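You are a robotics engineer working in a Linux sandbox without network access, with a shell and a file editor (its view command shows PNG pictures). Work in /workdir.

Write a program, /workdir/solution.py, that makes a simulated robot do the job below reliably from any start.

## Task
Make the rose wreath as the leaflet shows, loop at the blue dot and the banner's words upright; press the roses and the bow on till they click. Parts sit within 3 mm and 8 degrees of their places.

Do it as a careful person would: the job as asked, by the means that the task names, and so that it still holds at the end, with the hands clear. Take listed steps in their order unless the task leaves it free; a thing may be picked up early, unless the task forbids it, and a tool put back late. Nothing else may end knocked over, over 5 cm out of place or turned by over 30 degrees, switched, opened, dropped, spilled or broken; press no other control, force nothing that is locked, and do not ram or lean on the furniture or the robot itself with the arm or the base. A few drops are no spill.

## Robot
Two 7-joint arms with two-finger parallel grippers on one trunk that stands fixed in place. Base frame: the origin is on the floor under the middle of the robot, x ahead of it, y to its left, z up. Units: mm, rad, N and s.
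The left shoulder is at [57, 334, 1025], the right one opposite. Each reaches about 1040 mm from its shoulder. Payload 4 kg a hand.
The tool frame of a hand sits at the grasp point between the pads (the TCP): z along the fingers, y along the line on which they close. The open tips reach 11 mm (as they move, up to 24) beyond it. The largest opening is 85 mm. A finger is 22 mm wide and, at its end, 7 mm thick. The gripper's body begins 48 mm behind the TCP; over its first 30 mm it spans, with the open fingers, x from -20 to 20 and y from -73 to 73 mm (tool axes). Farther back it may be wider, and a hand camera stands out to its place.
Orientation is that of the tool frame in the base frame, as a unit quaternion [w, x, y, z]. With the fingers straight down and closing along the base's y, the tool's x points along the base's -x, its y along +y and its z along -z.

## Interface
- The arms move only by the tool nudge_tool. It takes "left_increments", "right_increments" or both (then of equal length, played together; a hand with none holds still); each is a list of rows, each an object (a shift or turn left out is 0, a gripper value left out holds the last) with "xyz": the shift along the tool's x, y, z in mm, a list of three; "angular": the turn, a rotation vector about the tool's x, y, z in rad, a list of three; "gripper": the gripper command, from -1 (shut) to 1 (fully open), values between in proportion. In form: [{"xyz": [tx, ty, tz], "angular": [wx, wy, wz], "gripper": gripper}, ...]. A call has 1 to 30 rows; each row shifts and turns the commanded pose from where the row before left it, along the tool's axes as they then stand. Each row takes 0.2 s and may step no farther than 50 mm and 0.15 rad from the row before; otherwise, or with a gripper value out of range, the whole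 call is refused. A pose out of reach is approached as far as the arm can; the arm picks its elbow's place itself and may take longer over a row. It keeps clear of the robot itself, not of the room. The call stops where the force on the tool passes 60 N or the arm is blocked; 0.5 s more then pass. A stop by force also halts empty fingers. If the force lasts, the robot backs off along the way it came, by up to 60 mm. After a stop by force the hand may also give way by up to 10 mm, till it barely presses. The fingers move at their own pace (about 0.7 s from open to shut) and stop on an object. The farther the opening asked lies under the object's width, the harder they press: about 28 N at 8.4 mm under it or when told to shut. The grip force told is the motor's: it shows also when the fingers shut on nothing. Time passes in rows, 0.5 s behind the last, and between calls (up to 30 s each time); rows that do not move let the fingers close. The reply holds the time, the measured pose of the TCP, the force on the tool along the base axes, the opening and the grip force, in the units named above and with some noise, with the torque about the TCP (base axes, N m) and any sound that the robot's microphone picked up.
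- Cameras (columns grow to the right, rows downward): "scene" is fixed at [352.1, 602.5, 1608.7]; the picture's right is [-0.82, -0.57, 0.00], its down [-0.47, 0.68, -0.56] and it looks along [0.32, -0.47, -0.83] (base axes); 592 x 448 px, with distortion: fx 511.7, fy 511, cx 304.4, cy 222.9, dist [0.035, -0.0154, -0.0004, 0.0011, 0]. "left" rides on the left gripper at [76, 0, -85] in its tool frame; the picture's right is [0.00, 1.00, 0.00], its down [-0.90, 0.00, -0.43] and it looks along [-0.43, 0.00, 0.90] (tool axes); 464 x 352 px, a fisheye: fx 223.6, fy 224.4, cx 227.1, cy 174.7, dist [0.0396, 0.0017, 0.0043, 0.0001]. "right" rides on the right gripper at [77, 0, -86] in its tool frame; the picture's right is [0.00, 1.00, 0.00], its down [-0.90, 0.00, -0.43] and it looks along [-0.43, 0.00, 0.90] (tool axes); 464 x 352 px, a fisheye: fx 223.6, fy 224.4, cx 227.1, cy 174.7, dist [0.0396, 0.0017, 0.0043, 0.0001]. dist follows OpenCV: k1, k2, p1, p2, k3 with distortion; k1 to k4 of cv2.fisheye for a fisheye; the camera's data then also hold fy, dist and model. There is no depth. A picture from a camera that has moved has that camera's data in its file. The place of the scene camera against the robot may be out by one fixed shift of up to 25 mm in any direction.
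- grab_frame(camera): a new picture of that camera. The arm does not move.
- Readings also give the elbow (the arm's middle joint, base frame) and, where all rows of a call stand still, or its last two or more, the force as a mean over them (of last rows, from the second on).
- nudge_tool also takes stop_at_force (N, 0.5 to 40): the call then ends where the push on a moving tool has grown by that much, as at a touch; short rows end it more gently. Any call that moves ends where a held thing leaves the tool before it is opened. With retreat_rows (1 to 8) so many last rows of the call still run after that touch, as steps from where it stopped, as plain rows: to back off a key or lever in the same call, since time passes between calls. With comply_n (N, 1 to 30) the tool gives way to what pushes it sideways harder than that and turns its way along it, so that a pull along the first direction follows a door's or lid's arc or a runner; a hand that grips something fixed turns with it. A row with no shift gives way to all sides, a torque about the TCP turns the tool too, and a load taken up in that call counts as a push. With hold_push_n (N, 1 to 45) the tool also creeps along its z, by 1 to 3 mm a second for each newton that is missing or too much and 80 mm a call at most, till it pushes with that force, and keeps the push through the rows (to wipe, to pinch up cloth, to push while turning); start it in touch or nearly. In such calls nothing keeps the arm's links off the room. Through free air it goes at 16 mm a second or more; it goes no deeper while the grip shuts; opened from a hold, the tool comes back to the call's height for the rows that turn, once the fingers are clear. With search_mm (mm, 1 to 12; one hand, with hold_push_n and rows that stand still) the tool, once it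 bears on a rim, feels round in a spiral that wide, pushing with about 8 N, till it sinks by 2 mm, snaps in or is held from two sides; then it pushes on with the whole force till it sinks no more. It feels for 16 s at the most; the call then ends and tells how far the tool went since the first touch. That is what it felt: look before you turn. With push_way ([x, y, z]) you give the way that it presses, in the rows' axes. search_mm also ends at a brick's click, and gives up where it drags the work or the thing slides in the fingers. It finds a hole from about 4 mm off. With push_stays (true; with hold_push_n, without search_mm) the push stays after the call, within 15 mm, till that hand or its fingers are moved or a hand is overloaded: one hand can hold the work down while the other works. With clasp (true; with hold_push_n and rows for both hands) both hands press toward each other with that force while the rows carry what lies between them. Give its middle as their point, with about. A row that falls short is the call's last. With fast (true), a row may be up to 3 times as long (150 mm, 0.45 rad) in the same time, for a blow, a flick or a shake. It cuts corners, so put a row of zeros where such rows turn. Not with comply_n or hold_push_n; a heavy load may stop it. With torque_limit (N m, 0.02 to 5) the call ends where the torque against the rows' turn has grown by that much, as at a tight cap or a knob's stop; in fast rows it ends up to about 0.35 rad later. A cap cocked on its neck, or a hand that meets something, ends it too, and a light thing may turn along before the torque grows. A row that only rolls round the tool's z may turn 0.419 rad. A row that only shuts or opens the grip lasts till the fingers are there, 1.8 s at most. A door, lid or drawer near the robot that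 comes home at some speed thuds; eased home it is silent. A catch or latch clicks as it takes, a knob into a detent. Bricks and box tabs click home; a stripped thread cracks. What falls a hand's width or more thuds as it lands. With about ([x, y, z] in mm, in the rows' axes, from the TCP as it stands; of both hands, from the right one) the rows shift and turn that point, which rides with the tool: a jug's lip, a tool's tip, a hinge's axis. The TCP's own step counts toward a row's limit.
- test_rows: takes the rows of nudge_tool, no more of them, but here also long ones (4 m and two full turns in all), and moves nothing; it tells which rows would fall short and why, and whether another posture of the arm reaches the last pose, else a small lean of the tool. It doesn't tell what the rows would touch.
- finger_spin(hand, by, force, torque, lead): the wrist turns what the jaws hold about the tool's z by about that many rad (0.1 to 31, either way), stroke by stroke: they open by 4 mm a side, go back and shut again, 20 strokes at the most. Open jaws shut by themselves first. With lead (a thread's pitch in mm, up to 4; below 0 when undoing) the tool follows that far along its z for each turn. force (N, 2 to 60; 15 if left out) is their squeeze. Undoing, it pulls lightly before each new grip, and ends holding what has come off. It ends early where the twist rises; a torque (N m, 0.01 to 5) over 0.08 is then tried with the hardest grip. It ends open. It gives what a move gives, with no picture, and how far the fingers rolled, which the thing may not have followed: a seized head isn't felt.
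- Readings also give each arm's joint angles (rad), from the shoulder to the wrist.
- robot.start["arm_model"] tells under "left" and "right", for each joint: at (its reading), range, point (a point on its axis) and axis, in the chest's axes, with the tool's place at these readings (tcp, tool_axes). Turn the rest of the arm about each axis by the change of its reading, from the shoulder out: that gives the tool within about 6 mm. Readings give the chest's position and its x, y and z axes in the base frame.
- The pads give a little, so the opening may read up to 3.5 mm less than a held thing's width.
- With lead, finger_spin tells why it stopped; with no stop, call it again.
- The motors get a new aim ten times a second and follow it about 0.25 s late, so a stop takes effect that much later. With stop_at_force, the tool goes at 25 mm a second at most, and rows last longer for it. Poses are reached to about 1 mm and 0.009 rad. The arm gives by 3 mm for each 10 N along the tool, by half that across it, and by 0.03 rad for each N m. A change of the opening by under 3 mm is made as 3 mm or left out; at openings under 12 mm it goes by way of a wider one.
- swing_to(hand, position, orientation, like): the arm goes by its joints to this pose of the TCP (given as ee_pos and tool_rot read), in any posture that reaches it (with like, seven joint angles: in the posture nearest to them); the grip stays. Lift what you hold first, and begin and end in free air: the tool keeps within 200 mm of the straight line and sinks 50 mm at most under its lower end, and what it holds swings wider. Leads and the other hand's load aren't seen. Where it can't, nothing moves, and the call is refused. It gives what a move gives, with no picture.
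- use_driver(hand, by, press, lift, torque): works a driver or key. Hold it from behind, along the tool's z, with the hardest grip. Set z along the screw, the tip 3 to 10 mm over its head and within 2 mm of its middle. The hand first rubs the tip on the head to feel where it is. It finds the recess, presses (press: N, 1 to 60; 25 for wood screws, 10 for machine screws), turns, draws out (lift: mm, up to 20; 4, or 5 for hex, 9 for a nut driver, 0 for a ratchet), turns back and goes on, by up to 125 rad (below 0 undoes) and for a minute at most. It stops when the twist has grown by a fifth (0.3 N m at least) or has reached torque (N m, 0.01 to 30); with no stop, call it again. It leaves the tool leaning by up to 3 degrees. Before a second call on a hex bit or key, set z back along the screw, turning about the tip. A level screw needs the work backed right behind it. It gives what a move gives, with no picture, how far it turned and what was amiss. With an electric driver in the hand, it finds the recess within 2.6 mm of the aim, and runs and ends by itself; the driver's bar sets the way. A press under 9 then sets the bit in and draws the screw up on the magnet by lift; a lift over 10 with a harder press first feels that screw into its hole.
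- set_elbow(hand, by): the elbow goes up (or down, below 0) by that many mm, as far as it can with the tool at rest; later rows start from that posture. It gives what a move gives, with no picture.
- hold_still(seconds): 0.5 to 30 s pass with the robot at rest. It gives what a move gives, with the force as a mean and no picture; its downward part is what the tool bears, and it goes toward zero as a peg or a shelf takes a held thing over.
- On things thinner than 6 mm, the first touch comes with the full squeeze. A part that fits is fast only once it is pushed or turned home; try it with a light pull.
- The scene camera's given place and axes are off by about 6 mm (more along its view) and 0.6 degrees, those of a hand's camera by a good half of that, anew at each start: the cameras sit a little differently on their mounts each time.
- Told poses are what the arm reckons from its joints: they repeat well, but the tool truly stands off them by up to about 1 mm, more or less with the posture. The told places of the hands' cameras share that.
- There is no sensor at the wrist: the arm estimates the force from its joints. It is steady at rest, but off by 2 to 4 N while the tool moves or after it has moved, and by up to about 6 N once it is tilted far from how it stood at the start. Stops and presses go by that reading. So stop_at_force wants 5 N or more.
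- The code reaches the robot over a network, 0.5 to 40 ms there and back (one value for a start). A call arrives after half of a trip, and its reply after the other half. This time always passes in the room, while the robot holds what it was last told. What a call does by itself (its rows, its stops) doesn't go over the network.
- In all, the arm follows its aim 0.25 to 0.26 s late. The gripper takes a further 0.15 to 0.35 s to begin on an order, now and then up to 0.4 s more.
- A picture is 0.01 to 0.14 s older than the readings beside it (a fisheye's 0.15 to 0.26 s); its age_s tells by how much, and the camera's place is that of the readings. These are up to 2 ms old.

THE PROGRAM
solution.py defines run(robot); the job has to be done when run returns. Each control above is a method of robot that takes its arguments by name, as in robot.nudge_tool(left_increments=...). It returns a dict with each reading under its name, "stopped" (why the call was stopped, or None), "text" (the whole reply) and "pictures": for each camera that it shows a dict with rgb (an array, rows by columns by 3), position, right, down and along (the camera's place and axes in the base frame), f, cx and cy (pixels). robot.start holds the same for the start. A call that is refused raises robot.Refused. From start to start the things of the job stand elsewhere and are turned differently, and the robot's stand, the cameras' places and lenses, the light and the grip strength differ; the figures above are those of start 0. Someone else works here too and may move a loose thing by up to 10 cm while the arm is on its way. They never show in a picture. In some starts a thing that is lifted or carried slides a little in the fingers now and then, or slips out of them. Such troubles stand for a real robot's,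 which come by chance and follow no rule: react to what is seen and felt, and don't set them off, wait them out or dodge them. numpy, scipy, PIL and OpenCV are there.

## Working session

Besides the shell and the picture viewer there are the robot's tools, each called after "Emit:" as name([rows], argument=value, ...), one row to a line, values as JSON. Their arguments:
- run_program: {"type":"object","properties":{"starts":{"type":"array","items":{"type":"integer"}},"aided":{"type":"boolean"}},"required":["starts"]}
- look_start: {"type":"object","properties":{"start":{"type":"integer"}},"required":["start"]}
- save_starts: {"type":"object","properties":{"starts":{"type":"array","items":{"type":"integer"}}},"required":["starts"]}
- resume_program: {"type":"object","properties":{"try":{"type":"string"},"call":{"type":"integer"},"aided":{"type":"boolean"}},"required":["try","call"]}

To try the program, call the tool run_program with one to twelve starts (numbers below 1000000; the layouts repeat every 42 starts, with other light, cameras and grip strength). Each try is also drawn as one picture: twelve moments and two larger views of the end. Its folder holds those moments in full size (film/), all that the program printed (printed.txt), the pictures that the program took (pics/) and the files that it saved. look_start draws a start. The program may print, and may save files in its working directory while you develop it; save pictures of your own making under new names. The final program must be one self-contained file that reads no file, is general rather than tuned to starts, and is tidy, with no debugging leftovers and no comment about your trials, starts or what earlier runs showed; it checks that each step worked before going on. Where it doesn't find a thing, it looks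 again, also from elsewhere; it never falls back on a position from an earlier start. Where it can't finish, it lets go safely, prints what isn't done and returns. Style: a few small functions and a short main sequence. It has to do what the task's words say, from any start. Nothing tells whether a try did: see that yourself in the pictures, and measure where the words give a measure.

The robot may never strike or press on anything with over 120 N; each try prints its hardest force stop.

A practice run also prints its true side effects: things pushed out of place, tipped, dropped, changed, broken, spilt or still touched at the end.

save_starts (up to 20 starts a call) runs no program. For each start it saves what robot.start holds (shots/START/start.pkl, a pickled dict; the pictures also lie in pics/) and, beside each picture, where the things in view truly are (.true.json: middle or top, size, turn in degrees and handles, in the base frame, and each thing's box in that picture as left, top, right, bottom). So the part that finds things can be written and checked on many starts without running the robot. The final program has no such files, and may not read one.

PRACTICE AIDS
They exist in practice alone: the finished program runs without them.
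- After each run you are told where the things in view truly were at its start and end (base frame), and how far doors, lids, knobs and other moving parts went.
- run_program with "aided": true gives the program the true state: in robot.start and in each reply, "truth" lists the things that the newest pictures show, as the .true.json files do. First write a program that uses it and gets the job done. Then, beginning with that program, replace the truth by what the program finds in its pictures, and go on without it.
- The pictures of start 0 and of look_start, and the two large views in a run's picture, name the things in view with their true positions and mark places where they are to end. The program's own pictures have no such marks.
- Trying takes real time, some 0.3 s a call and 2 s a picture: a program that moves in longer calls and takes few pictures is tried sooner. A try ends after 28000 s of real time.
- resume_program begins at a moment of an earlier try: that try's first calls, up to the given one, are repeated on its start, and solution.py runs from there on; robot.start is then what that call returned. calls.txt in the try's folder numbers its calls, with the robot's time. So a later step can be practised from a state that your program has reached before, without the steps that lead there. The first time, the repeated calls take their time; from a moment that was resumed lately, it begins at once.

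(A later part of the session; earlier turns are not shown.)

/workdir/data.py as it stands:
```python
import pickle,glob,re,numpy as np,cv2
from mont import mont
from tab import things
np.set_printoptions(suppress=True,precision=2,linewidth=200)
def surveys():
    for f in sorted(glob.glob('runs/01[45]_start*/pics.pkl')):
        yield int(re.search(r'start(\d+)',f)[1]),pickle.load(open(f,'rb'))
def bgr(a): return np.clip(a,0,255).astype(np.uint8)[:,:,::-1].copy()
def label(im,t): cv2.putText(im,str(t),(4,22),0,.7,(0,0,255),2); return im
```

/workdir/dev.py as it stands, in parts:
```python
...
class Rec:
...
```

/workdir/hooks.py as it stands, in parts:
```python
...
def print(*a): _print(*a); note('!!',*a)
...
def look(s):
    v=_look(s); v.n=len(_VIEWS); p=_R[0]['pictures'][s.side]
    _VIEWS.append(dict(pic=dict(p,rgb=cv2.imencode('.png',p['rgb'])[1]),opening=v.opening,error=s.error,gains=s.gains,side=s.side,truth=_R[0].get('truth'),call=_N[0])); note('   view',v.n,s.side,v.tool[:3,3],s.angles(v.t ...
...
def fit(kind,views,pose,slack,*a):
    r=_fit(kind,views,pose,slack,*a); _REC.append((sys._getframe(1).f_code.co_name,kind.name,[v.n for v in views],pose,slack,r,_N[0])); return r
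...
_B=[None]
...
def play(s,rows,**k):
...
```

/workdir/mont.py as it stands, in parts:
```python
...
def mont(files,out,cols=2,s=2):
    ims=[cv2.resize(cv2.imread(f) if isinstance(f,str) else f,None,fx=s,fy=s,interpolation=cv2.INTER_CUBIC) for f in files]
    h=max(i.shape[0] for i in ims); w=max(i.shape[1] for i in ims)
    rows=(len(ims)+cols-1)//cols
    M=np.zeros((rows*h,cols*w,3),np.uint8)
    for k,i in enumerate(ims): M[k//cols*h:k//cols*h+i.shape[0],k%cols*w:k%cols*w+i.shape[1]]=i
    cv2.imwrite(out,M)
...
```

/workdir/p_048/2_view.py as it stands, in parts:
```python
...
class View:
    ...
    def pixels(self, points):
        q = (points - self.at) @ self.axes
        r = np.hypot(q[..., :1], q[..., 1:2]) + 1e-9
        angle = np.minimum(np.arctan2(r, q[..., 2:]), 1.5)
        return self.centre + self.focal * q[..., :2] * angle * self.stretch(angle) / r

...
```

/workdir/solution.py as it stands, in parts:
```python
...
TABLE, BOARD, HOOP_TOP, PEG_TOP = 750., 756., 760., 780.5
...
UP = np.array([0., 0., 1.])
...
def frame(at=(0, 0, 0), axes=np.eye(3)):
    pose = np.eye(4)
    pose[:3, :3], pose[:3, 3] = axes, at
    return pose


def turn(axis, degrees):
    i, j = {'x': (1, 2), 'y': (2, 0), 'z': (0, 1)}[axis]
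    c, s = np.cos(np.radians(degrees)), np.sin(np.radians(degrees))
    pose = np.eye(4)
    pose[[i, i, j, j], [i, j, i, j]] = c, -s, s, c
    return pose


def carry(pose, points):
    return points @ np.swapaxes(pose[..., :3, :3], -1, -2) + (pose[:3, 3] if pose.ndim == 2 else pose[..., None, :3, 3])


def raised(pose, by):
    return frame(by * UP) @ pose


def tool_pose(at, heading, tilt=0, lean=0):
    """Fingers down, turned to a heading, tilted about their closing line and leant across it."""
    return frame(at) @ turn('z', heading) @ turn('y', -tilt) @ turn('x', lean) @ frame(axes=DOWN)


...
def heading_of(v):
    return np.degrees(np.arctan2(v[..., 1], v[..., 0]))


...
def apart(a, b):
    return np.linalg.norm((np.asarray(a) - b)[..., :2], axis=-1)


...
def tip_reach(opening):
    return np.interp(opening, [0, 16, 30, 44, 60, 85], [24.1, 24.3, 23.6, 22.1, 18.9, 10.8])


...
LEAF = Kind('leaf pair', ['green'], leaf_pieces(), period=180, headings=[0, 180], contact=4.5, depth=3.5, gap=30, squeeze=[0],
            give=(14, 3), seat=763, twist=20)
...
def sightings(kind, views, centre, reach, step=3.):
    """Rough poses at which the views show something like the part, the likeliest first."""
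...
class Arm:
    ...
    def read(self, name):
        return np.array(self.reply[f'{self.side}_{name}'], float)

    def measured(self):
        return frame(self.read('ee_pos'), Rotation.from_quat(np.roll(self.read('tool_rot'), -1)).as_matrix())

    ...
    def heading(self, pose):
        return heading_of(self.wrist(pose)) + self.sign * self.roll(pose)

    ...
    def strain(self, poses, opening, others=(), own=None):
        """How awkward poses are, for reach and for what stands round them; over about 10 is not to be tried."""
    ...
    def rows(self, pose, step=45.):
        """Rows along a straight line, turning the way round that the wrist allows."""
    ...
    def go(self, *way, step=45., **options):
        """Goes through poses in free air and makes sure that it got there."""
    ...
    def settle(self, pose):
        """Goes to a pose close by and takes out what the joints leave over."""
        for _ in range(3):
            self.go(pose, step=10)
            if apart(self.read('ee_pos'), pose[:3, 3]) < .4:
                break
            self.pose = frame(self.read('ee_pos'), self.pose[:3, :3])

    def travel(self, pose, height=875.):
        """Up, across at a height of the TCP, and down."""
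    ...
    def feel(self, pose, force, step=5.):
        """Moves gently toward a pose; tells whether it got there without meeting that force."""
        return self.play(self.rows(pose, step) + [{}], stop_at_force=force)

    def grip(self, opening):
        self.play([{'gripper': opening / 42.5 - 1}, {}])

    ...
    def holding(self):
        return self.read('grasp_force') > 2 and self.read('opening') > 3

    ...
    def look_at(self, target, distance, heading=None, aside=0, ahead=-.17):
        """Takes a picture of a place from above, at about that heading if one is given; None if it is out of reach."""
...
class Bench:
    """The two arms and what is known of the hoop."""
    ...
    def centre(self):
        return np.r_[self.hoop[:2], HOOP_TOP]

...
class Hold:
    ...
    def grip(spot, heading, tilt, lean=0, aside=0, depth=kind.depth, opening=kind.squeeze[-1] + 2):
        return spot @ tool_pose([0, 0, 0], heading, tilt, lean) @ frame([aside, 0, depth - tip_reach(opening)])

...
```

```bash
cd /workdir && for s in 26 18 19; do echo "#### $s"; grep -h "plan\|drag \|set down\|gripped\|!!\|=====\|poor" runs/049_start$s/log.txt | cut -c1-150 | sed 's/the left arm was stopped: //; s/; the commanded.*//' | awk 'NR>4' | head -110; done
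```

```text
#### 26
c67 ===== loop 0 t 93.30
c70 plan loop <582.4 229.0 763.8|-91.1 0.1 0.3> 0.07 True 0.26 0.00 30 [88.9 -5.0 0.1]
c72 plan loop <582.1 228.7 762.7|-90.8 0.0 0.0> 0.08 True 0.23 0.00 30 [89.2 -5.0 0.1]
c75 gripped 16.10 29.90
c76 !! Peg 0: TEST DROP.
c93 plan loop <579.7 230.1 774.7|-90.9 17.9 -1.1> 0.08 True 0.99 0.00 30 [89.3 12.9 0.9]
c95 plan loop <579.7 230.3 775.7|-91.1 18.6 -0.7> 0.09 True 0.55 0.00 30 [89.0 13.6 0.4]
c99 gripped 16.10 30.00
c112 ===== leaf pair 1 t 164.10
c115 plan leaf pair <527.9 392.2 763.1|89.2 -0.0 -0.2> 0.06 True 0.57 0.00 30 [89.2 0.0 0.0]
c117 plan leaf pair <527.2 392.6 761.6|89.0 -0.0 -0.0> 0.08 True 0.00 0.00 30 [89.0 0.0 0.0]
c121 gripped 16.10 29.70
c134 !! Peg 1: the leaf pair does not sit right.
c151 plan leaf pair <668.2 65.1 761.1|-130.0 -0.2 -0.3> 0.12 True 0.58 0.00 30 [50.0 0.0 0.0]
c153 plan leaf pair <668.1 65.1 761.4|-130.0 0.0 0.0> 0.13 True 0.31 0.00 30 [50.0 0.0 0.0]
c156 gripped 16.10 29.70
c170 ===== leaf pair 2 t 246.00
c173 plan leaf pair <467.3 301.3 763.5|89.1 0.3 0.1> 0.06 True 0.26 0.00 30 [89.1 0.0 0.0]
c175 plan leaf pair <467.3 301.2 763.1|89.0 -0.0 -0.0> 0.07 True 0.00 0.00 30 [89.0 0.0 0.0]
c178 gripped 16.10 29.90
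c179 !! Peg 2: TEST DROP.
c196 plan leaf pair <460.7 299.4 761.4|-86.3 0.2 60.2> 0.23 False 40.17 12.39 20 [85.2 18.4 9.6]
c196 drag [-22.0 -38.1 0.0] <457.5 299.2 795.6|-151.0 0.0 -180.0>
c210 plan leaf pair <457.2 297.3 759.3|-80.4 9.0 34.8> 0.13 False 37.49 0.00 23 [93.7 2.5 -25.2]
c213 plan leaf pair <457.2 297.1 758.9|-80.4 8.9 35.2> 0.13 False 38.58 0.00 23 [93.7 2.4 -25.6]
c218 !! Peg 2: the fingers met something beside the leaf pair.
c237 plan leaf pair <457.3 297.1 759.5|99.6 -8.9 -34.7> 0.12 False 49.87 10.26 30 [93.8 2.3 -25.1]
c237 drag [-22.0 -38.1 0.0] <455.3 293.4 794.3|90.0 5.0 180.0>
c252 plan leaf pair <441.8 270.6 755.2|94.9 0.0 0.4> 0.07 False 29.24 13.86 30 [94.1 30.1 -0.6]
c254 plan leaf pair <441.8 270.3 756.0|94.8 -0.0 -0.0> 0.08 False 28.43 13.43 30 [94.0 30.1 -0.6]
c257 gripped 0.00 23.70
c258 !! Peg 2: the leaf pair is not in the fingers.
c275 plan leaf pair <440.6 271.4 754.2|101.8 0.3 1.8> 0.07 False 28.77 22.40 23 [101.6 10.4 -0.9]
c277 plan leaf pair <440.7 271.3 755.9|101.7 0.0 -0.0> 0.11 False 28.01 22.21 23 [101.4 10.4 -0.9]
c281 gripped 16.10 29.90
c282 set down <629.1 217.0 756.1|89.7 -0.1 -1.1> [89.6 10.0 -4.0]
c297 plan leaf pair <630.2 217.1 754.2|89.4 0.2 1.3> 0.06 True 0.45 0.00 30 [89.4 0.0 0.0]
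c299 plan leaf pair <630.1 217.2 755.9|89.3 -0.0 -0.0> 0.10 True 0.01 0.00 30 [89.3 0.0 0.0]
c303 gripped 16.10 29.90
c317 ===== leaf pair 3 t 515.00
c320 plan leaf pair <466.5 209.8 763.6|89.1 -1.2 -0.7> 0.07 True 0.05 0.00 30 [89.1 0.0 0.0]
c322 plan leaf pair <466.2 209.5 763.0|88.8 -0.0 -0.0> 0.08 True 0.00 0.00 30 [88.8 0.0 0.0]
c327 gripped 16.10 30.30
c328 !! Peg 3: TEST DROP.
c345 plan leaf pair <431.3 209.7 761.3|-90.3 0.2 -146.2> 0.09 False 36.42 15.89 26 [179.8 0.4 36.1]
c345 drag [11.4 -42.5 0.0] <433.4 209.7 789.5|-166.0 0.0 180.0>
c359 plan leaf pair <441.8 173.2 763.3|92.1 0.2 -179.1> 0.06 False 29.02 0.01 26 [182.1 -1.1 30.0]
c361 plan leaf pair <441.8 173.1 763.2|92.1 -0.0 -180.0> 0.08 False 28.54 0.00 26 [182.1 -1.1 30.0]
c365 gripped 0.00 19.30
c366 !! Peg 3: stopped in row 4 (left hand): the held thing left the tool
c383 plan leaf pair <428.9 173.2 760.2|89.4 0.1 154.5> 0.06 False 22.33 0.12 26 [179.4 0.2 34.5]
c385 plan leaf pair <429.0 172.9 761.0|89.5 -0.1 156.2> 0.27 False 21.99 0.00 26 [179.5 0.4 36.2]
c389 gripped 0.00 24.00
c390 !! Peg 3: the leaf pair is not in the fingers.
c407 plan leaf pair <420.6 172.3 756.7|-91.1 0.1 -179.0> 0.06 False 49.01 20.09 26 [178.9 0.6 30.0]
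c409 plan leaf pair <420.6 172.2 757.2|-91.1 0.0 -180.0> 0.07 False 48.60 20.06 26 [178.9 0.6 30.0]
c413 gripped 0.00 7.30
c414 !! Peg 3: stopped in row 4 (left hand): the held thing left the tool
c431 plan leaf pair <413.1 172.6 756.7|91.3 -0.2 179.6> 0.05 False 51.15 22.62 26 [181.3 -0.8 35.0]
c431 drag [31.1 -31.1 0.0] <412.9 171.9 782.1|-105.9 20.0 -180.0>
c446 plan leaf pair <439.5 144.9 757.0|126.1 -0.0 -179.4> 0.05 False 41.22 8.98 26 [216.1 -8.8 12.1]
c446 drag [-0.0 -44.0 0.0] <443.5 138.0 781.2|-165.9 0.0 -180.0>
c460 plan leaf pair <440.0 103.7 756.8|126.9 0.1 -178.3> 0.06 False 28.43 0.00 26 [216.9 -21.0 28.0]
c462 plan leaf pair <440.1 103.5 757.6|126.9 -0.0 -180.0> 0.07 False 28.15 0.00 26 [216.9 -21.0 28.0]
c466 gripped 11.20 29.70
c467 !! Peg 3: stopped in row 3 (left hand): the held thing left the tool
c484 plan leaf pair <433.1 97.2 757.6|125.2 -0.0 179.5> 0.05 False 28.63 0.00 26 [35.2 20.2 -28.6]
c486 plan leaf pair <433.1 97.3 757.6|125.2 0.0 180.0> 0.07 False 28.16 0.00 26 [35.2 20.2 -28.6]
c490 gripped 11.20 29.40
c491 !! Peg 3: stopped in row 3 (left hand): the held thing left the tool
c507 plan leaf pair <441.4 102.0 757.1|130.0 0.2 -178.2> 0.06 False 29.31 0.00 26 [40.0 22.5 -26.8]
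c510 plan leaf pair <441.3 101.9 757.4|130.0 0.0 180.0> 0.07 False 28.16 0.00 26 [40.0 22.5 -26.8]
c515 !! Peg 3: the fingers met something beside the leaf pair.
c532 plan leaf pair <442.5 102.6 757.6|-50.0 -0.2 175.7> 0.05 False 39.44 7.15 26 [220.0 -9.6 11.5]
c535 plan leaf pair <442.2 102.2 757.7|-50.0 -0.0 -180.0> 0.05 False 37.32 6.42 26 [220.0 -9.6 11.5]
c540 gripped 16.10 29.90
c541 set down <622.3 254.5 793.6|-48.4 9.3 -93.2> [214.8 50.8 -51.7]
c555 plan leaf pair <629.3 262.8 762.7|-51.5 0.5 -178.3> 0.06 False 30.01 0.92 26 [38.5 18.7 -23.5]
c557 plan leaf pair <629.3 263.1 763.1|-51.5 -0.0 180.0> 0.17 False 29.25 0.00 26 [38.5 15.6 -19.6]
c561 gripped 0.00 20.30
c562 !! Peg 3: stopped in row 4 (left hand): the held thing left the tool
c564 !! Stopped: the leaf pair for peg 3 could not be put on.
c564 !! Not done: leaf pair on peg 3, leaf pair on peg 4, leaf pair on peg 5, leaf pair on peg 6, leaf pair on peg 7, leaf pair on peg 8
#### 18
c76 ===== loop 0 t 113.90
c79 plan loop <640.1 133.5 763.6|-89.7 0.3 0.1> 0.07 True 2.06 0.00 30 [90.3 -15.0 -0.1]
c81 plan loop <640.1 133.4 763.8|-89.9 0.0 0.0> 0.08 True 2.05 0.00 30 [90.1 -15.0 -0.0]
c86 gripped 16.00 35.80
c99 ===== leaf pair 1 t 145.50
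c102 plan leaf pair <524.7 204.2 762.3|90.2 0.3 0.0> 0.06 True 1.63 0.00 30 [90.2 0.0 -3.0]
c104 plan leaf pair <524.2 204.4 760.7|89.9 -0.0 -0.0> 0.08 True 1.05 0.00 30 [89.9 -0.0 -3.0]
c109 gripped 16.00 35.50
c110 !! Peg 1: TEST DROP.
c126 plan leaf pair <508.6 197.9 755.4|79.1 -9.6 -0.3> 0.06 True 15.13 3.17 30 [78.6 18.6 -7.0]
c128 plan leaf pair <508.8 197.9 755.6|78.9 -9.6 -2.6> 0.06 True 13.50 0.00 30 [78.4 18.1 -9.3]
c131 gripped 0.00 29.10
c132 !! Peg 1: the leaf pair is not in the fingers.
c148 plan leaf pair <514.2 199.5 754.1|86.8 -0.1 7.2> 0.09 False 24.39 6.92 30 [83.9 24.9 -0.8]
c148 drag [-11.4 42.5 0.0] <512.9 196.2 787.5|62.4 10.0 180.0>
c163 plan leaf pair <505.2 238.0 753.9|-88.9 0.1 -2.0> 0.06 False 28.71 14.17 23 [271.8 -24.9 -3.6]
c165 plan leaf pair <505.4 237.7 755.9|-89.0 -0.0 -0.0> 0.08 False 28.49 14.57 23 [271.6 -24.9 -3.5]
c169 gripped 0.00 28.50
c170 !! Peg 1: the leaf pair is not in the fingers.
c187 plan leaf pair <508.5 235.3 755.1|96.0 0.0 5.5> 0.10 False 28.29 16.70 30 [276.0 -29.8 -3.1]
c189 plan leaf pair <509.2 235.6 756.0|95.9 0.0 0.0> 0.10 False 27.99 16.42 30 [275.9 -29.8 -3.1]
c194 gripped 0.00 26.00
c195 !! Peg 1: stopped in row 3 (left hand): the held thing left the tool
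c212 plan leaf pair <505.3 232.1 754.4|-96.0 -0.6 -4.3> 0.16 True 15.25 7.69 30 [264.4 -15.2 -1.5]
c212 drag [-7.0 -12.1 0.0] <505.1 229.3 786.8|81.1 5.0 180.0>
c227 plan leaf pair <501.8 223.3 753.6|84.5 -0.1 2.6> 0.05 True 3.51 0.00 23 [84.5 -0.3 -3.0]
c229 plan leaf pair <502.0 222.8 756.0|84.5 0.0 0.0> 0.09 True 2.89 0.00 23 [84.5 -0.3 -3.0]
c233 gripped 16.00 35.00
c246 ===== leaf pair 2 t 412.90
c249 plan leaf pair <527.4 297.4 762.3|90.2 1.0 0.8> 0.10 True 0.20 0.00 30 [90.2 0.0 0.0]
c251 plan leaf pair <527.8 297.8 761.7|89.8 -0.0 0.0> 0.10 True 0.00 0.00 30 [89.8 0.0 0.0]
c254 gripped 16.00 36.20
c255 !! Peg 2: TEST DROP.
c272 plan leaf pair <515.0 287.8 754.2|107.4 0.1 -0.5> 0.05 False 22.14 12.61 30 [106.8 20.0 3.0]
c272 drag [-22.0 38.1 0.0] <514.2 284.9 786.9|-105.2 25.0 -180.0>
c287 plan leaf pair <494.4 318.8 752.0|102.9 8.4 -28.7> 0.09 False 40.44 0.41 23 [107.6 8.1 -24.0]
c289 plan leaf pair <494.5 318.8 752.4|103.0 8.5 -29.7> 0.09 False 39.86 1.91 23 [107.9 7.4 -22.1]
c294 gripped 0.00 26.30
c295 !! Peg 2: stopped in row 3 (left hand): the held thing left the tool
c312 plan leaf pair <491.0 318.6 751.2|109.6 8.8 -19.4> 0.05 False 29.32 7.92 30 [114.0 10.3 -9.9]
c312 drag [-14.0 -24.2 0.0] <489.3 318.1 786.2|-116.9 20.0 -180.0>
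c326 plan leaf pair <489.3 317.8 749.3|-76.2 -5.6 -1.1> 0.06 True 18.80 12.40 23 [103.9 -4.1 -4.1]
c328 plan leaf pair <489.5 318.3 750.0|-77.1 -0.1 -0.0> 0.10 True 18.59 13.29 23 [103.0 -4.2 -4.0]
c332 gripped 16.00 35.90
c348 ===== leaf pair 3 t 594.30
c351 plan leaf pair <585.5 297.4 762.4|89.4 0.4 -0.7> 0.08 True 0.01 0.00 30 [89.4 0.0 0.0]
c353 plan leaf pair <585.2 297.7 763.1|89.6 0.0 -0.0> 0.08 True 0.00 0.00 30 [89.6 0.0 0.0]
c358 gripped 16.00 35.70
c359 !! Peg 3: TEST DROP.
c376 plan leaf pair <600.2 306.4 754.1|109.0 0.5 -3.2> 0.06 False 21.78 6.45 30 [108.2 -29.4 -6.8]
c376 drag [11.4 42.5 0.0] <602.0 308.4 786.3|-135.5 5.0 -180.0>
c390 plan leaf pair <608.9 342.0 754.0|110.8 -0.3 5.5> 0.13 True 14.99 11.76 23 [110.8 -4.7 -1.8]
c390 drag [0.0 44.0 0.0] <609.3 342.1 786.2|89.7 0.0 180.0>
c405 plan leaf pair <614.3 362.5 748.9|116.0 5.2 3.6> 0.13 False 29.03 9.48 30 [116.6 -28.7 -10.1]
c407 plan leaf pair <614.3 362.1 749.4|115.7 5.6 3.0> 0.14 False 27.14 5.22 30 [116.3 -33.3 -12.9]
c410 gripped 0.00 25.70
c411 !! Peg 3: stopped in row 3 (left hand): the held thing left the tool
c428 plan leaf pair <614.9 358.0 749.3|-50.5 -7.9 -2.5> 0.14 False 33.66 28.57 30 [129.1 -1.8 5.6]
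c428 drag [0.0 44.0 0.0] <620.9 367.3 782.2|-139.4 5.0 -180.0>
c442 plan leaf pair <611.6 358.5 749.2|128.5 5.5 10.5> 0.13 False 31.08 22.34 30 [127.6 -6.8 8.0]
c444 plan leaf pair <611.9 358.7 749.1|128.4 5.0 7.4> 0.17 False 31.07 22.54 30 [127.8 -6.4 8.2]
c449 gripped 16.30 35.70
c450 set down <551.9 265.0 756.2|135.1 -0.8 1.1> [135.2 1.4 7.1]
c465 plan leaf pair <551.7 264.9 757.7|136.5 2.7 4.7> 0.15 True 12.92 10.04 30 [136.5 -6.9 -7.3]
c465 drag [-14.0 -24.2 0.0] <551.8 265.3 789.8|-134.6 0.0 -180.0>
c479 plan leaf pair <585.5 204.6 766.9|-66.1 -24.6 5.5> 0.06 True 2.24 0.25 30 [115.3 -15.6 -13.1]
c481 plan leaf pair <585.5 204.6 766.9|-66.1 -24.2 5.8> 0.07 True 1.20 0.21 30 [115.4 -15.1 -13.2]
c484 gripped 16.00 35.50
c496 ===== leaf pair 4 t 868.20
c499 plan leaf pair <642.2 297.2 763.6|88.9 -0.9 0.2> 0.06 True 0.25 0.00 30 [88.9 0.0 0.0]
c501 plan leaf pair <641.9 297.2 763.0|88.6 0.0 0.0> 0.07 True 0.00 0.00 30 [88.6 0.0 0.0]
c504 gripped 16.00 35.70
c516 ===== leaf pair 5 t 895.20
c519 plan leaf pair <533.9 253.5 759.2|156.0 -1.3 -0.0> 0.06 False 20.90 5.00 30 [155.1 15.1 26.1]
c519 drag [-22.0 -38.1 0.0] <534.3 252.9 792.1|-63.1 20.0 180.0>
c534 plan leaf pair <523.2 229.3 754.3|-22.0 -0.1 -2.6> 0.05 True 12.32 6.52 30 [158.0 -5.6 -13.9]
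c534 drag [38.1 22.0 0.0] <524.6 230.2 787.4|-153.3 15.0 -180.0>
c548 plan leaf pair <555.7 248.7 754.3|154.1 -0.1 1.1> 0.06 True 8.12 0.16 30 [153.7 9.3 12.2]
c550 plan leaf pair <556.3 248.8 755.9|154.2 -0.0 0.0> 0.08 True 7.27 0.00 30 [153.8 9.3 12.2]
c553 gripped 16.00 35.90
c554 !! Peg 5: TEST DROP.
c571 plan leaf pair <556.6 256.8 753.7|154.0 0.2 -1.3> 0.05 True 0.64 0.00 30 [154.0 0.0 0.0]
c573 plan leaf pair <556.5 256.5 755.9|154.0 0.0 0.0> 0.10 True 0.01 0.00 30 [154.0 0.0 0.0]
c578 gripped 16.00 35.60
c592 ===== leaf pair 6 t 1035.50
c601 poor <524.6 126.5 773.9|101.4 28.5 155.7> 0.57
c604 plan leaf pair <641.2 206.4 762.8|91.3 -1.1 0.1> 0.09 True 1.03 0.00 30 [91.3 0.0 0.0]
c606 plan leaf pair <641.4 205.4 761.9|90.0 -0.0 0.0> 0.09 True 0.01 0.00 30 [90.0 0.0 0.0]
c609 gripped 16.00 36.00
c610 !! Peg 6: TEST DROP.
c627 plan leaf pair <630.6 217.2 753.7|73.5 0.6 -1.2> 0.06 False 14.76 3.08 30 [73.5 -28.8 8.5]
c629 plan leaf pair <630.2 217.3 755.9|73.6 0.0 0.0> 0.08 False 14.72 3.15 30 [73.6 -28.8 8.5]
c632 gripped 15.60 35.20
c633 !! Peg 6: stopped in row 6 (left hand): the held thing left the tool
c649 plan leaf pair <629.4 227.0 754.5|75.8 5.0 0.1> 0.06 True 9.45 0.00 30 [75.8 -19.4 4.9]
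c651 poor <629.8 227.3 756.0|74.8 0.1 0.0> 0.94
c661 plan leaf pair <601.1 289.0 754.6|-107.6 -0.1 -0.8> 0.06 True 16.80 12.48 23 [72.3 -3.9 4.4]
c661 drag [7.2 -27.0 0.0] <601.1 289.0 786.2|-149.3 0.0 -180.0>
c675 plan leaf pair <607.6 266.4 753.6|-108.8 -0.0 -1.9> 0.05 True 0.71 0.00 30 [251.2 4.7 -1.6]
c677 plan leaf pair <608.3 266.8 755.9|-108.7 0.0 -0.0> 0.10 True 0.03 0.00 30 [251.3 0.0 0.0]
c680 gripped 16.00 36.30
c694 ===== leaf pair 7 t 1222.30
c697 plan leaf pair <580.0 110.0 763.2|88.0 -0.1 -0.5> 0.06 True 1.04 0.00 30 [88.0 -10.0 0.3]
c699 plan leaf pair <580.8 110.2 762.7|90.0 0.0 0.0> 0.06 True 0.93 0.00 30 [90.0 -10.0 -0.0]
c702 gripped 16.00 35.60
c703 !! Peg 7: TEST DROP.
c719 plan leaf pair <594.7 100.4 754.1|-101.5 -0.4 -3.1> 0.06 False 21.54 16.86 30 [78.5 14.7 -3.0]
c719 drag [14.0 24.2 0.0] <594.9 100.4 786.0|45.0 0.0 180.0>
c734 plan leaf pair <605.8 116.7 753.7|78.5 0.1 0.8> 0.06 True 10.96 1.34 23 [78.1 -14.1 6.0]
c736 plan leaf pair <605.6 116.1 756.0|78.4 0.0 0.0> 0.07 True 10.98 1.82 23 [78.0 -14.1 6.0]
#### 19
c82 ===== loop 0 t 116.80
c85 plan loop <641.8 180.0 763.5|-93.3 0.3 0.2> 0.07 True 0.02 0.00 30 [86.7 0.0 0.0]
c87 plan loop <641.9 180.1 762.6|-93.4 -0.0 0.0> 0.07 True 0.00 0.00 30 [86.6 0.0 0.0]
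c91 gripped 16.00 30.90
c92 !! Peg 0: TEST DROP.
c109 plan loop <641.6 180.5 762.8|-79.2 0.3 2.7> 0.09 True 0.52 0.00 30 [100.8 0.0 0.0]
c111 plan loop <641.4 180.4 762.7|-78.9 0.0 0.0> 0.09 True 0.00 0.00 30 [101.1 0.0 0.0]
c115 gripped 16.00 30.80
c126 ===== leaf pair 1 t 185.70
c129 plan leaf pair <587.9 253.5 762.2|86.5 -0.0 -0.5> 0.06 True 0.61 0.00 30 [86.5 0.0 0.0]
c131 plan leaf pair <587.7 253.8 762.0|86.4 0.0 -0.0> 0.08 True 0.00 0.00 30 [86.4 0.0 0.0]
c134 gripped 16.00 30.80
c135 !! Peg 1: TEST DROP.
c152 plan leaf pair <595.3 251.0 761.4|-102.7 -3.3 -53.4> 0.27 False 46.34 16.67 20 [87.3 12.1 -17.9]
c152 drag [24.2 14.0 0.0] <598.3 250.4 795.9|-153.8 0.0 -180.0>
c166 plan leaf pair <602.8 254.3 754.6|88.9 -0.6 2.3> 0.05 False 25.59 16.56 30 [268.4 -19.9 3.4]
c166 drag [11.4 42.5 0.0] <602.9 252.8 787.6|86.3 15.0 180.0>
c181 plan leaf pair <610.4 271.3 754.3|89.5 -0.2 3.3> 0.05 True 7.90 3.22 23 [89.7 -5.0 -3.0]
c183 plan leaf pair <610.7 270.9 756.0|89.5 0.0 0.0> 0.07 True 8.53 5.62 23 [89.5 -0.0 -3.0]
c187 gripped 16.00 31.20
c218 ===== leaf pair 2 t 344.70
c221 plan leaf pair <645.4 250.2 762.1|85.6 0.2 -0.3> 0.07 True 0.20 0.00 30 [85.6 0.0 0.0]
c223 plan leaf pair <645.7 250.6 761.7|85.6 -0.0 0.0> 0.07 True 0.00 0.00 30 [85.6 0.0 0.0]
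c226 gripped 16.00 30.90
c227 !! Peg 2: TEST DROP.
c244 plan leaf pair <656.3 248.7 759.4|-113.3 1.9 -38.7> 0.13 False 59.21 0.00 23 [55.9 34.3 11.4]
c244 drag [42.5 11.4 0.0] <658.4 247.7 793.9|-139.4 0.0 180.0>
c258 plan leaf pair <676.2 258.1 753.4|-119.9 0.6 -3.4> 0.05 True 0.19 0.00 30 [240.1 0.0 0.0]
c260 plan leaf pair <677.1 258.2 756.0|-119.7 0.0 -0.0> 0.08 True 0.01 0.00 30 [240.3 0.0 0.0]
c263 gripped 16.00 30.50
c284 ===== leaf pair 3 t 452.50
c287 plan leaf pair <651.3 342.8 761.9|86.7 0.2 0.2> 0.08 True 0.06 0.00 30 [86.7 0.0 0.0]
c289 plan leaf pair <651.1 342.5 761.9|86.4 0.0 -0.0> 0.09 True 0.00 0.00 30 [86.4 0.0 0.0]
c294 gripped 16.00 30.60
c295 !! Peg 3: TEST DROP.
c312 plan leaf pair <651.3 342.8 761.9|-93.1 0.3 -0.3> 0.08 True 0.59 0.00 30 [86.9 5.0 -0.3]
c314 plan leaf pair <651.3 343.0 762.4|-93.2 0.0 0.0> 0.08 True 0.23 0.00 30 [86.8 5.0 -0.3]
c317 gripped 16.00 30.70
c329 ===== leaf pair 4 t 521.20
c332 plan leaf pair <592.7 345.7 762.1|86.4 -0.3 0.1> 0.07 True 0.33 0.00 30 [86.4 0.0 0.0]
c334 plan leaf pair <593.1 345.3 762.6|86.3 0.0 0.0> 0.08 True 0.00 0.00 30 [86.3 0.0 0.0]
c337 gripped 16.00 30.70
c338 !! Peg 4: TEST DROP.
c355 plan leaf pair <620.2 344.5 762.2|86.2 -1.1 -177.5> 0.06 False 37.33 7.16 26 [176.2 1.7 24.9]
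c355 drag [-11.4 -42.5 0.0] <622.8 347.0 787.7|-138.5 10.0 -180.0>
c369 plan leaf pair <609.2 306.8 762.2|88.2 -0.7 -178.6> 0.06 False 42.46 6.65 26 [178.2 -0.6 -20.0]
c369 drag [11.4 42.5 0.0] <608.9 303.1 787.5|86.4 10.0 180.0>
c384 plan leaf pair <622.0 344.5 762.7|-92.2 -1.1 175.6> 0.07 False 35.33 6.08 26 [177.8 1.0 25.0]
c386 plan leaf pair <621.5 344.2 763.5|-92.2 -0.0 -180.0> 0.08 False 35.67 6.45 26 [177.8 0.9 25.0]
c390 gripped 0.00 4.70
c391 !! Peg 4: stopped in row 4 (left hand): the held thing left the tool
c408 plan leaf pair <614.0 344.7 762.8|-91.3 -0.5 -179.0> 0.06 False 33.18 3.33 26 [178.7 0.6 25.0]
c410 plan leaf pair <614.0 344.7 763.3|-91.1 -0.0 -180.0> 0.07 False 32.28 3.05 26 [178.9 0.5 25.0]
c416 gripped 0.00 21.60
c417 !! Peg 4: stopped in row 4 (left hand): the held thing left the tool
c434 plan leaf pair <607.9 346.4 762.6|-94.7 -0.4 177.6> 0.07 False 35.24 5.41 26 [175.3 2.0 24.9]
c436 plan leaf pair <607.4 346.4 763.5|-94.6 -0.0 -180.0> 0.07 False 33.74 4.52 26 [175.4 2.0 24.9]
c440 gripped 0.00 20.50
c441 !! Peg 4: stopped in row 4 (left hand): the held thing left the tool
c458 plan leaf pair <605.4 348.8 763.0|72.0 0.5 -177.9> 0.06 False 34.35 4.58 26 [162.0 7.7 23.8]
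c458 drag [-0.0 -44.0 0.0] <605.5 351.7 787.7|-94.6 5.0 -180.0>
c473 plan leaf pair <604.8 309.3 762.5|-108.2 0.4 -179.0> 0.06 False 44.82 9.44 26 [161.8 -7.8 -23.8]
c473 drag [-42.5 -11.4 0.0] <607.6 311.7 787.7|-139.7 10.0 -180.0>
c487 plan leaf pair <566.3 298.3 763.0|67.1 -0.9 175.8> 0.06 False 36.39 5.67 26 [157.1 7.8 18.4]
c487 drag [9.9 -9.9 0.0] <566.5 298.2 787.6|85.4 0.0 180.0>
c502 plan leaf pair <573.8 291.7 763.3|67.4 0.5 174.6> 0.06 False 33.73 5.06 26 [157.4 11.6 27.7]
c504 plan leaf pair <574.2 291.4 763.7|67.2 0.0 180.0> 0.11 False 33.72 4.49 26 [157.2 9.7 23.0]
c508 gripped 0.00 21.60
c509 !! Peg 4: stopped in row 4 (left hand): the held thing left the tool
c526 plan leaf pair <570.2 293.8 762.9|66.5 0.3 -178.9> 0.06 False 35.75 6.55 26 [156.5 11.9 27.5]
c526 drag [-7.2 27.0 0.0] <572.4 296.7 788.2|-128.0 10.0 180.0>
c540 plan leaf pair <563.8 317.0 763.0|-112.6 1.1 -175.9> 0.06 False 28.68 0.00 26 [157.4 13.5 32.3]
c542 plan leaf pair <564.3 317.0 763.6|-112.5 0.0 -180.0> 0.10 False 27.96 0.00 26 [157.5 13.4 32.3]
c546 gripped 0.00 24.60
c547 !! Peg 4: the leaf pair is not in the fingers.
c564 plan leaf pair <554.8 320.1 762.6|73.4 -1.5 -179.9> 0.24 False 34.21 4.30 26 [163.4 7.1 24.0]
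c564 drag [31.1 -31.1 0.0] <556.6 322.5 787.2|-127.3 5.0 -180.0>
c578 plan leaf pair <583.1 294.7 762.7|-106.8 0.4 -178.8> 0.06 False 32.01 2.79 26 [163.2 10.1 33.5]
c580 plan leaf pair <583.4 294.8 763.6|-106.8 0.0 -180.0> 0.13 False 31.11 2.52 26 [163.2 10.1 33.5]
c586 gripped 0.00 20.60
c587 !! Peg 4: stopped in row 3 (left hand): the held thing left the tool
c604 plan leaf pair <575.5 296.8 762.7|-107.6 -0.3 178.1> 0.06 False 34.12 2.60 26 [162.4 4.5 14.3]
c606 plan leaf pair <575.2 296.8 763.2|-107.6 -0.0 180.0> 0.07 False 32.77 1.88 26 [162.4 4.5 14.3]
c610 gripped 16.00 30.60
c611 set down <632.8 304.7 793.9|-176.7 -9.2 -93.0> [100.2 -72.4 -0.6]
c612 !! Peg 4: stopped in row 19 (left hand): the held thing left the tool
c614 !! Stopped: the leaf pair for peg 4 could not be put on.
c614 !! Not done: leaf pair on peg 4, leaf pair on peg 5, leaf pair on peg 6, leaf pair on peg 7, leaf pair on peg 8
```

```bash
cd /workdir && cat dev.py | head -60; cat build.sh; ls; sed -n 535,548p runs/049_start19/calls.txt | cut -c1-160
```

```text
import glob
for f in sorted(glob.glob('/workdir/p/[1-8]_*.py')): exec(compile(open(f).read()+'\n',f,'exec'))
from data import *
def hoop_gain(V,H):
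    pts=np.r_[H[:2],760]+np.array([80,105.])[:,None,None]*unit(np.arange(0,360,6.))
    c=np.concatenate([v.sample(v.raw,pts)[v.sample(v.open,pts)>.9] for v in V]); l=np.median(np.log((c+1)/(c[:,1:2]+1)),0)
    return np.exp([.17,0,-.41]-l)
def show(p,pose,s=3):
    v=p.view; h,w=p.seen.shape[:2]; im=cv2.resize(bgr(v.rgb[p.low[1]:p.low[1]+h,p.low[0]:p.low[0]+w]*(.6+.4*p.weight[...,:1])),None,fx=s,fy=s,interpolation=cv2.INTER_CUBIC)
    d=p.drawn(pose)[0]; m=np.zeros((h,w,3),np.float32); m[...,:min(3,d.shape[2])]=p.seen[...,:3]*255
    m=cv2.resize(m.astype(np.uint8),None,fx=s,fy=s,interpolation=cv2.INTER_CUBIC)
    for c in range(d.shape[2]):
        cs,_=cv2.findContours(np.uint8(cv2.resize(d[...,c],None,fx=s,fy=s,interpolation=cv2.INTER_CUBIC)>.5),cv2.RETR_LIST,cv2.CHAIN_APPROX_NONE)
        cv2.drawContours(im,cs,-1,(255,0,255),1); cv2.drawContours(m,cs,-1,(0,0,255),1)
    return im,m
def tile(ims,out,cols,size=200):
    A=[]
    for i in ims:
        f=size/max(i.shape[:2]); A.append(cv2.resize(i,None,fx=f,fy=f,interpolation=cv2.INTER_AREA))
    mont(A,out,cols,1)
def survey_views(s,P,n,pre):
    x=pickle.load(open('cal.pkl','rb'))[s,n][0]; g=hoop_gain([View(P[f'{n}h{i}'],85).mount(x[:6]) for i in range(10)],x[6:8])
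    return [View(P[k],85).correct(x[:6],g) for k in P if k.startswith(pre)],np.r_[x[6:8],760]
KINDS={k.name:k for k in [BANNER,LOOP,LEAF,BOW]+ROSES}
class Rec:
    def __init__(s,run):
        s.dir=sorted(glob.glob(f'/workdir/runs/{run}*'))[-1] if '_' not in run else '/workdir/runs/'+run
        d=pickle.load(open(s.dir+'/rec.pkl','rb')); s.__dict__.update(d); s.c={}
    def v(s,i):
        if i not in s.c:
            d=s.views[i]; s.c[i]=View(dict(d['pic'],rgb=cv2.imdecode(d['pic']['rgb'],1)),d['opening']).correct(d['error'],d['gains']); s.c[i].n=i
        return s.c[i]
def pf(a): return '<%.1f %.1f %.1f|%.0f %.1f %.1f>'%(*a[:3,3],*Rotation.from_matrix(a[:3,:3]).as_euler('ZYX',degrees=True))
def note(*a): print(*a,end=' ')
cd /workdir; cat p/*.py hooks.py > solution.py; python -c "import solution" && rm -f log.txt; wc -l solution.py
base0.py
bowhull.npy
build.sh
cal.pkl
cal32.pkl
cal32b.pkl
calib0.py
cam.py
crops.py
data.py
dev.py
ed.py
ex.py
exp2.py
exp_tail.py
exp_w.py
fitbow.py
hooks.py
hull.py
lf.py
lg.sh
mkexp.sh
mont.py
o1.txt
o2.txt
ov.py
p
p_045
p_046
p_048
pics
reach.py
runs
shots
solution.py
src
st.py
start0
t1.py
t10.py
t11.py
t12.py
t13.py
t14.py
t15.py
t16.py
t17.py
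t18.py
t19.py
t2.py
t20.py
t21.py
t22.py
t23.py
t24.py
t25.py
t26.py
t27.py
t28.py
t29.py
t3.py
t30.py
t31.py
t32.py
t33.py
t34.py
t35.py
t36.py
t37.py
t38.py
t39.py
t4.py
t40.py
t41.py
t42.py
t43.py
t5.py
t6.py
t7.py
t8.py
t9.py
tab.py
v
vf.py
vv.py
535 912.4 s nudge_tool
536 912.4 s grab_frame
537 916.1 s nudge_tool
538 916.2 s grab_frame
539 919.1 s nudge_tool
540 919.2 s grab_frame
541 928.5 s nudge_tool
542 928.6 s grab_frame
543 929.8 s nudge_tool
544 930.9 s nudge_tool
545 932.6 s nudge_tool
546 934.4 s nudge_tool
547 936.3 s nudge_tool
548 937.6 s nudge_tool
```

```bash
cd /workdir && cat vv.py mkexp.sh; grep " view " runs/049_start19/log.txt | sed -n '1,3p;/^c52[0-9]/p;/^c53[0-9]/p;/^c540/p' | cut -c1-100; ls runs/049_start19/film
```

```text
# vv.py run:view ... : whole pictures
from dev import *
import sys
A=[];RR={}
for a in sys.argv[1:]:
    r,i=a.split(':'); R=RR.setdefault(r,None) or Rec(r); RR[r]=R
    for j in i.split(','): A.append(label(bgr(R.v(int(j)).rgb),r[9:]+' v'+j))
mont(A,'v/a.png',3,1)
cat p/*.py exp_tail.py > solution.py; echo "$1" >> solution.py
c5    view 0 left [520.6 299.7 1001.3] [14.8 -0.1 -0.1]
c6    view 1 right [520.1 -299.8 999.6] [-14.9 -0.2 0.2]
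c10    view 2 right [654.8 -66.4 920.3] [-14.3 -0.2 -0.1]
c521    view 151 left [510.8 298.6 836.7] [247.2 -0.0 -0.2]
c524    view 152 left [586.7 305.3 837.3] [37.3 -0.3 -0.1]
c526    view 153 left [525.1 333.4 837.1] [66.9 -0.1 -0.1]
c534    view 154 left [590.7 357.3 854.8] [52.2 -0.1 -0.1]
c536    view 155 left [585.0 374.8 834.9] [142.0 0.0 0.0]
c538    view 156 left [553.1 302.6 835.4] [231.9 -0.1 0.2]
c540    view 157 left [622.4 319.8 837.4] [277.1 -9.9 -1.0]
00_0s.png
01_37s.png
02_79s.png
03_118s.png
04_175s.png
05_253s.png
06_351s.png
07_488s.png
08_676s.png
09_796s.png
10_936s.png
11_1069s.png
```

View /workdir/runs/049_start19/film.png

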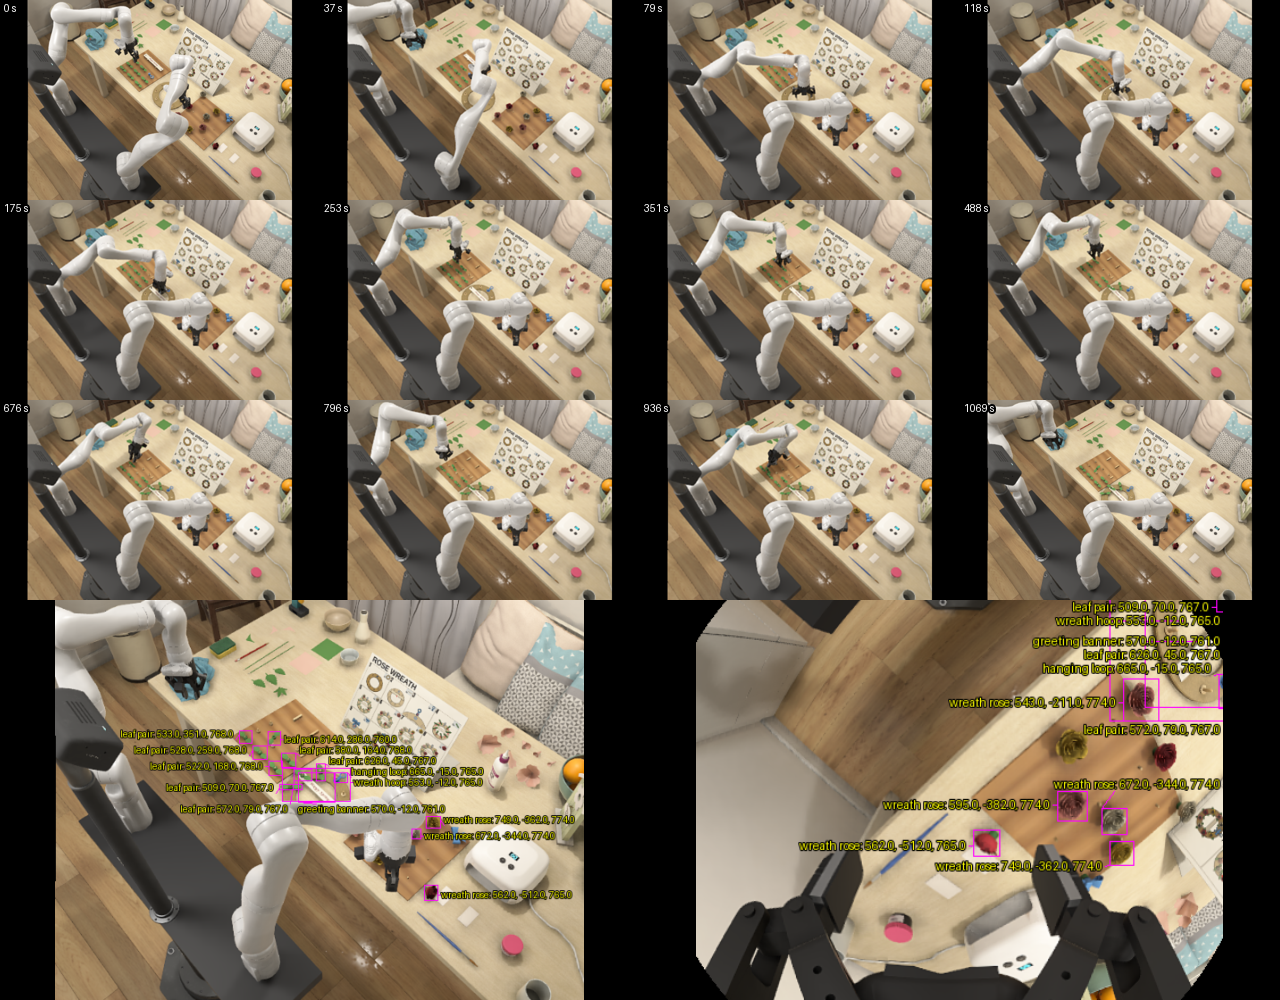

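```bash
cd /workdir && cat > mkx.py <<'EOF'
# mkx.py run tailfile : dev solution = program + hooks(without run) + calibration of that run + tail
import sys,pickle,glob,re
import numpy as np
d=pickle.load(open(f'runs/{sys.argv[1]}/rec.pkl','rb'))
cal={v['side']:(np.round(v['error'],3).tolist(),np.round(v['gains'],3).tolist()) for v in d['views']}
src=''.join(open(f).read()+'\n' for f in sorted(glob.glob('p/*.py')))
h=re.sub(r'\nLIFT=.*','\nLIFT=0',open('hooks.py').read())
src+=h+f'\nCAL={cal}\nHOOP={d["hoop"].tolist()}\n'+'''
def setup(robot):
    b=Bench(robot); _B[0]=b; b.hoop=np.array(HOOP); b.home=b.centre()
    for a in b.arms: a.error,a.gains=map(np.array,CAL[a.side]); a.board=np.float32([[400,-600],[900,-600],[900,600],[400,600]])
    b.skyline.height[:]=TABLE; b.skyline.carve=lambda v:None
    return b
'''+open(sys.argv[2]).read()
open('solution.py','w').write(src)
EOF
cat > x1.py <<'EOF'
def locate(b,arm,part):
    arm.grip(40)
    v=[arm.look_at(carry(part,LEAF.middle),150,h) for h in (arm.heading(arm.pose),)]
    near=sightings(LEAF,v,part[:3,3],60,2.)
    p=min(near,key=lambda q:apart(q[:3,3],part[:3,3]))
    p=frame([*p[:2,3],763.4])@turn('z',heading_of(p[:3,0]))@turn('x',180)
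    p,m=fit(LEAF,v,p,(8,8,.1,.2,.2,20))
    return p,m
def corner(part,along,tilt,d,h0):
    # low corner d beyond the hub's middle, h0 over the floor
    hub=carry(part,3.7*UP); h=heading_of(part[:3,0])+90*along
    best=None
    for hh in (h,h+180):
        t=tool_pose([0,0,0],hh,tilt)
        c=carry(t,np.array([11*np.sign(tilt),0,tip_reach(16)]))
        side=t[:3,0]*np.sign(tilt)*[1,1,0]; side=side/(np.linalg.norm(side)+1e-9)
        t=frame(np.r_[hub[:2],756+h0]+d*side-c)@t
        cost=ARM.strain(t[None],30)[0]
        if best is None or cost<best[0]: best=cost,t
    return best[1]
def _run(robot):
    global ARM
    b=setup(robot); arm=ARM=b.left
    part=frame([564,317,763.4])@turn('z',-112.5)@turn('x',180)
    part,m=locate(b,arm,part); print('at',part[:3,3].round(1),m)
    tool=corner(part,1,0,0,2.6); arm.grip(24); arm.travel(raised(tool,20),800); arm.settle(raised(tool,10)); arm.feel(tool,8); arm.grip(0); print('vertical along',arm.read('opening'))
    arm.go(raised(arm.pose,30),step=6)
    if arm.holding():
        to=frame([690-part[0,3],270-part[1,3],0])@frame(part[:3,3])@turn('z',-90-heading_of(part[:3,0]))@frame(-part[:3,3])
        tool=to@tool; part=to@part
        arm.travel(raised(tool,10),810); arm.feel(tool,8); arm.grip(30); arm.go(raised(arm.pose,30),step=6)
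    for along,tilt,d,h0 in [(1,-30,1.7,2),(1,-30,4,2),(1,-20,4,2),(0,-30,2,.8),(0,-30,4,.8),(0,30,4,.8),(0,-20,4,.8),(0,-45,2,.8),(0,-45,0,.8)]:
        part,m=locate(b,arm,part)
        tool=corner(part,along,tilt,d,h0); arm.grip(24)
        arm.travel(tool@frame(-25*UP),810); arm.settle(tool@frame(-10*UP)); ok=arm.feel(tool,8)
        off=(np.linalg.inv(tool)@arm.measured())[:3,3]; arm.look(); arm.grip(0); o=arm.read('opening'); arm.look()
        arm.play(arm.rows(raised(arm.pose,6),3)+[{},{}]); h=arm.holding(); arm.look()
        print(along,tilt,d,h0,'part',part[:3,3].round(1),round(heading_of(part[:3,0])),round(m,2),ok,off.round(1),o,h)
        arm.feel(tool,8); arm.grip(30); arm.go(raised(arm.pose,40),step=8)
EOF
python mkx.py 049_start19 x1.py
```

```text
(no output)
```

Emit:
resume_program(try="049_start19", call=540)

```text
start 19: the program ran to its end; ended at 933 s after 9 calls; force stops 0; side effects: none; picture: runs/050_start19/film.png
truly, at the start (base frame, mm): wreath hoop middle [623.0, -47.0, 765.0], turned -91.0 degrees; greeting banner middle [740.0, 244.0, 769.0], turned -93.0 degrees; hanging loop middle [641.0, 160.0, 769.0], turned 177.0 degrees; leaf pair middle [535.0, 348.0, 768.0], turned -93.0 degrees; leaf pair middle [530.0, 256.0, 768.0], turned -93.0 degrees; leaf pair middle [525.0, 164.0, 768.0], turned -93.0 degrees; leaf pair middle [593.0, 344.0, 768.0], turned -93.0 degrees; leaf pair middle [588.0, 252.0, 768.0], turned -93.0 degrees; leaf pair middle [583.0, 161.0, 768.0], turned -93.0 degrees; leaf pair middle [651.0, 341.0, 768.0], turned -93.0 degrees; leaf pair middle [646.0, 249.0, 768.0], turned -93.0 degrees; wreath rose middle [672.0, -344.0, 774.0], turned -65.0 degrees; wreath rose middle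 [543.0, -211.0, 774.0], turned -23.0 degrees; wreath rose middle [749.0, -362.0, 774.0], turned 30.0 degrees; wreath rose middle [562.0, -512.0, 765.0], turned -156.0 degrees; wreath rose middle [595.0, -382.0, 774.0], turned 84.0 degrees
truly, at the end (base frame, mm): wreath hoop middle [553.0, -12.0, 765.0], turned -92.0 degrees; greeting banner middle [570.0, -12.0, 761.0], turned -92.0 degrees; hanging loop middle [665.0, -15.0, 765.0], turned -90.0 degrees; leaf pair middle [533.0, 351.0, 768.0], turned -94.0 degrees; leaf pair middle [528.0, 259.0, 768.0], turned -94.0 degrees; leaf pair middle [522.0, 168.0, 768.0], turned -94.0 degrees; leaf pair middle [565.0, 317.0, 760.0], turned -112.0 degrees; leaf pair middle [626.0, 45.0, 767.0], turned -121.0 degrees; leaf pair middle [580.0, 164.0, 768.0], turned -94.0 degrees; leaf pair middle [509.0, 70.0, 767.0], turned -41.0 degrees; leaf pair middle [572.0, 79.0, 767.0], turned 99.0 degrees; wreath rose middle [672.0, -344.0, 774.0], turned -65.0 degrees; wreath rose middle [543.0, -211.0, 774.0], turned -23.0 degrees; wreath rose middle [749.0, -362.0, 774.0], turned 30.0 degrees; wreath rose middle [562.0, -512.0, 765.0], turned -156.0 degrees; wreath rose middle [595.0, -382.0, 774.0], turned 84.0 degrees
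at [564.7 316.  763.4] 0.05643818
vertical along 0.0
Traceback (most recent call last):
  File "solution.py", line 1574, in run
    try: _run(_Robot(robot))
         ~~~~^^^^^^^^^^^^^^^
  File "solution.py", line 1613, in _run
    arm.go(raised(arm.pose,30),step=6)
    ~~~~~~^^^^^^^^^^^^^^^^^^^^^^^^^^^^
  File "solution.py", line 723, in go
    raise Trouble(f'the {self.side} arm was stopped: {self.reply["stopped"]}')
<run_path>.Trouble: the left arm was stopped: stopped in row 4 (left hand): the held thing left the tool; the commanded pose is now the measured one
```

```bash
cd /workdir && cat runs/050_start19/log.txt | head -5 | cut -c1-200; cat runs/050_start19/calls.txt | tail -9; cat > t44.py <<'EOF'
from dev import *
R=Rec('049_start19'); A=[]
for i in (154,155,156,157,158):
    v=R.v(i); c=v.pixels(np.array([564.5,317,760.])).astype(int)
    x0,y0=np.clip(c-60,0,[464-120,352-120]); A.append(cv2.resize(bgr(v.rgb[y0:y0+120,x0:x0+120]),None,fx=3.3,fy=3.3,interpolation=cv2.INTER_CUBIC))
mont(A,'v/a.png',3,1)
EOF
python t44.py
```

```text
c3    view 0 left [556.6 265.9 822.9] [262.1 -0.1 -0.1]
c3 !! at [564.7 316.0 763.4] 0.06
c8 !! vertical along 0.00
c9    event stopped in row 4 (left hand): the held thing left the tool; the commanded pose is now the measured one None 
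c9 !! CRASH Traceback (most recent call last):
541 920.3 s nudge_tool
542 922.6 s nudge_tool
543 922.6 s grab_frame
544 924.1 s nudge_tool
545 927.8 s nudge_tool
546 928.9 s nudge_tool
547 930.0 s nudge_tool
548 931.9 s nudge_tool
549 932.9 s nudge_tool
```

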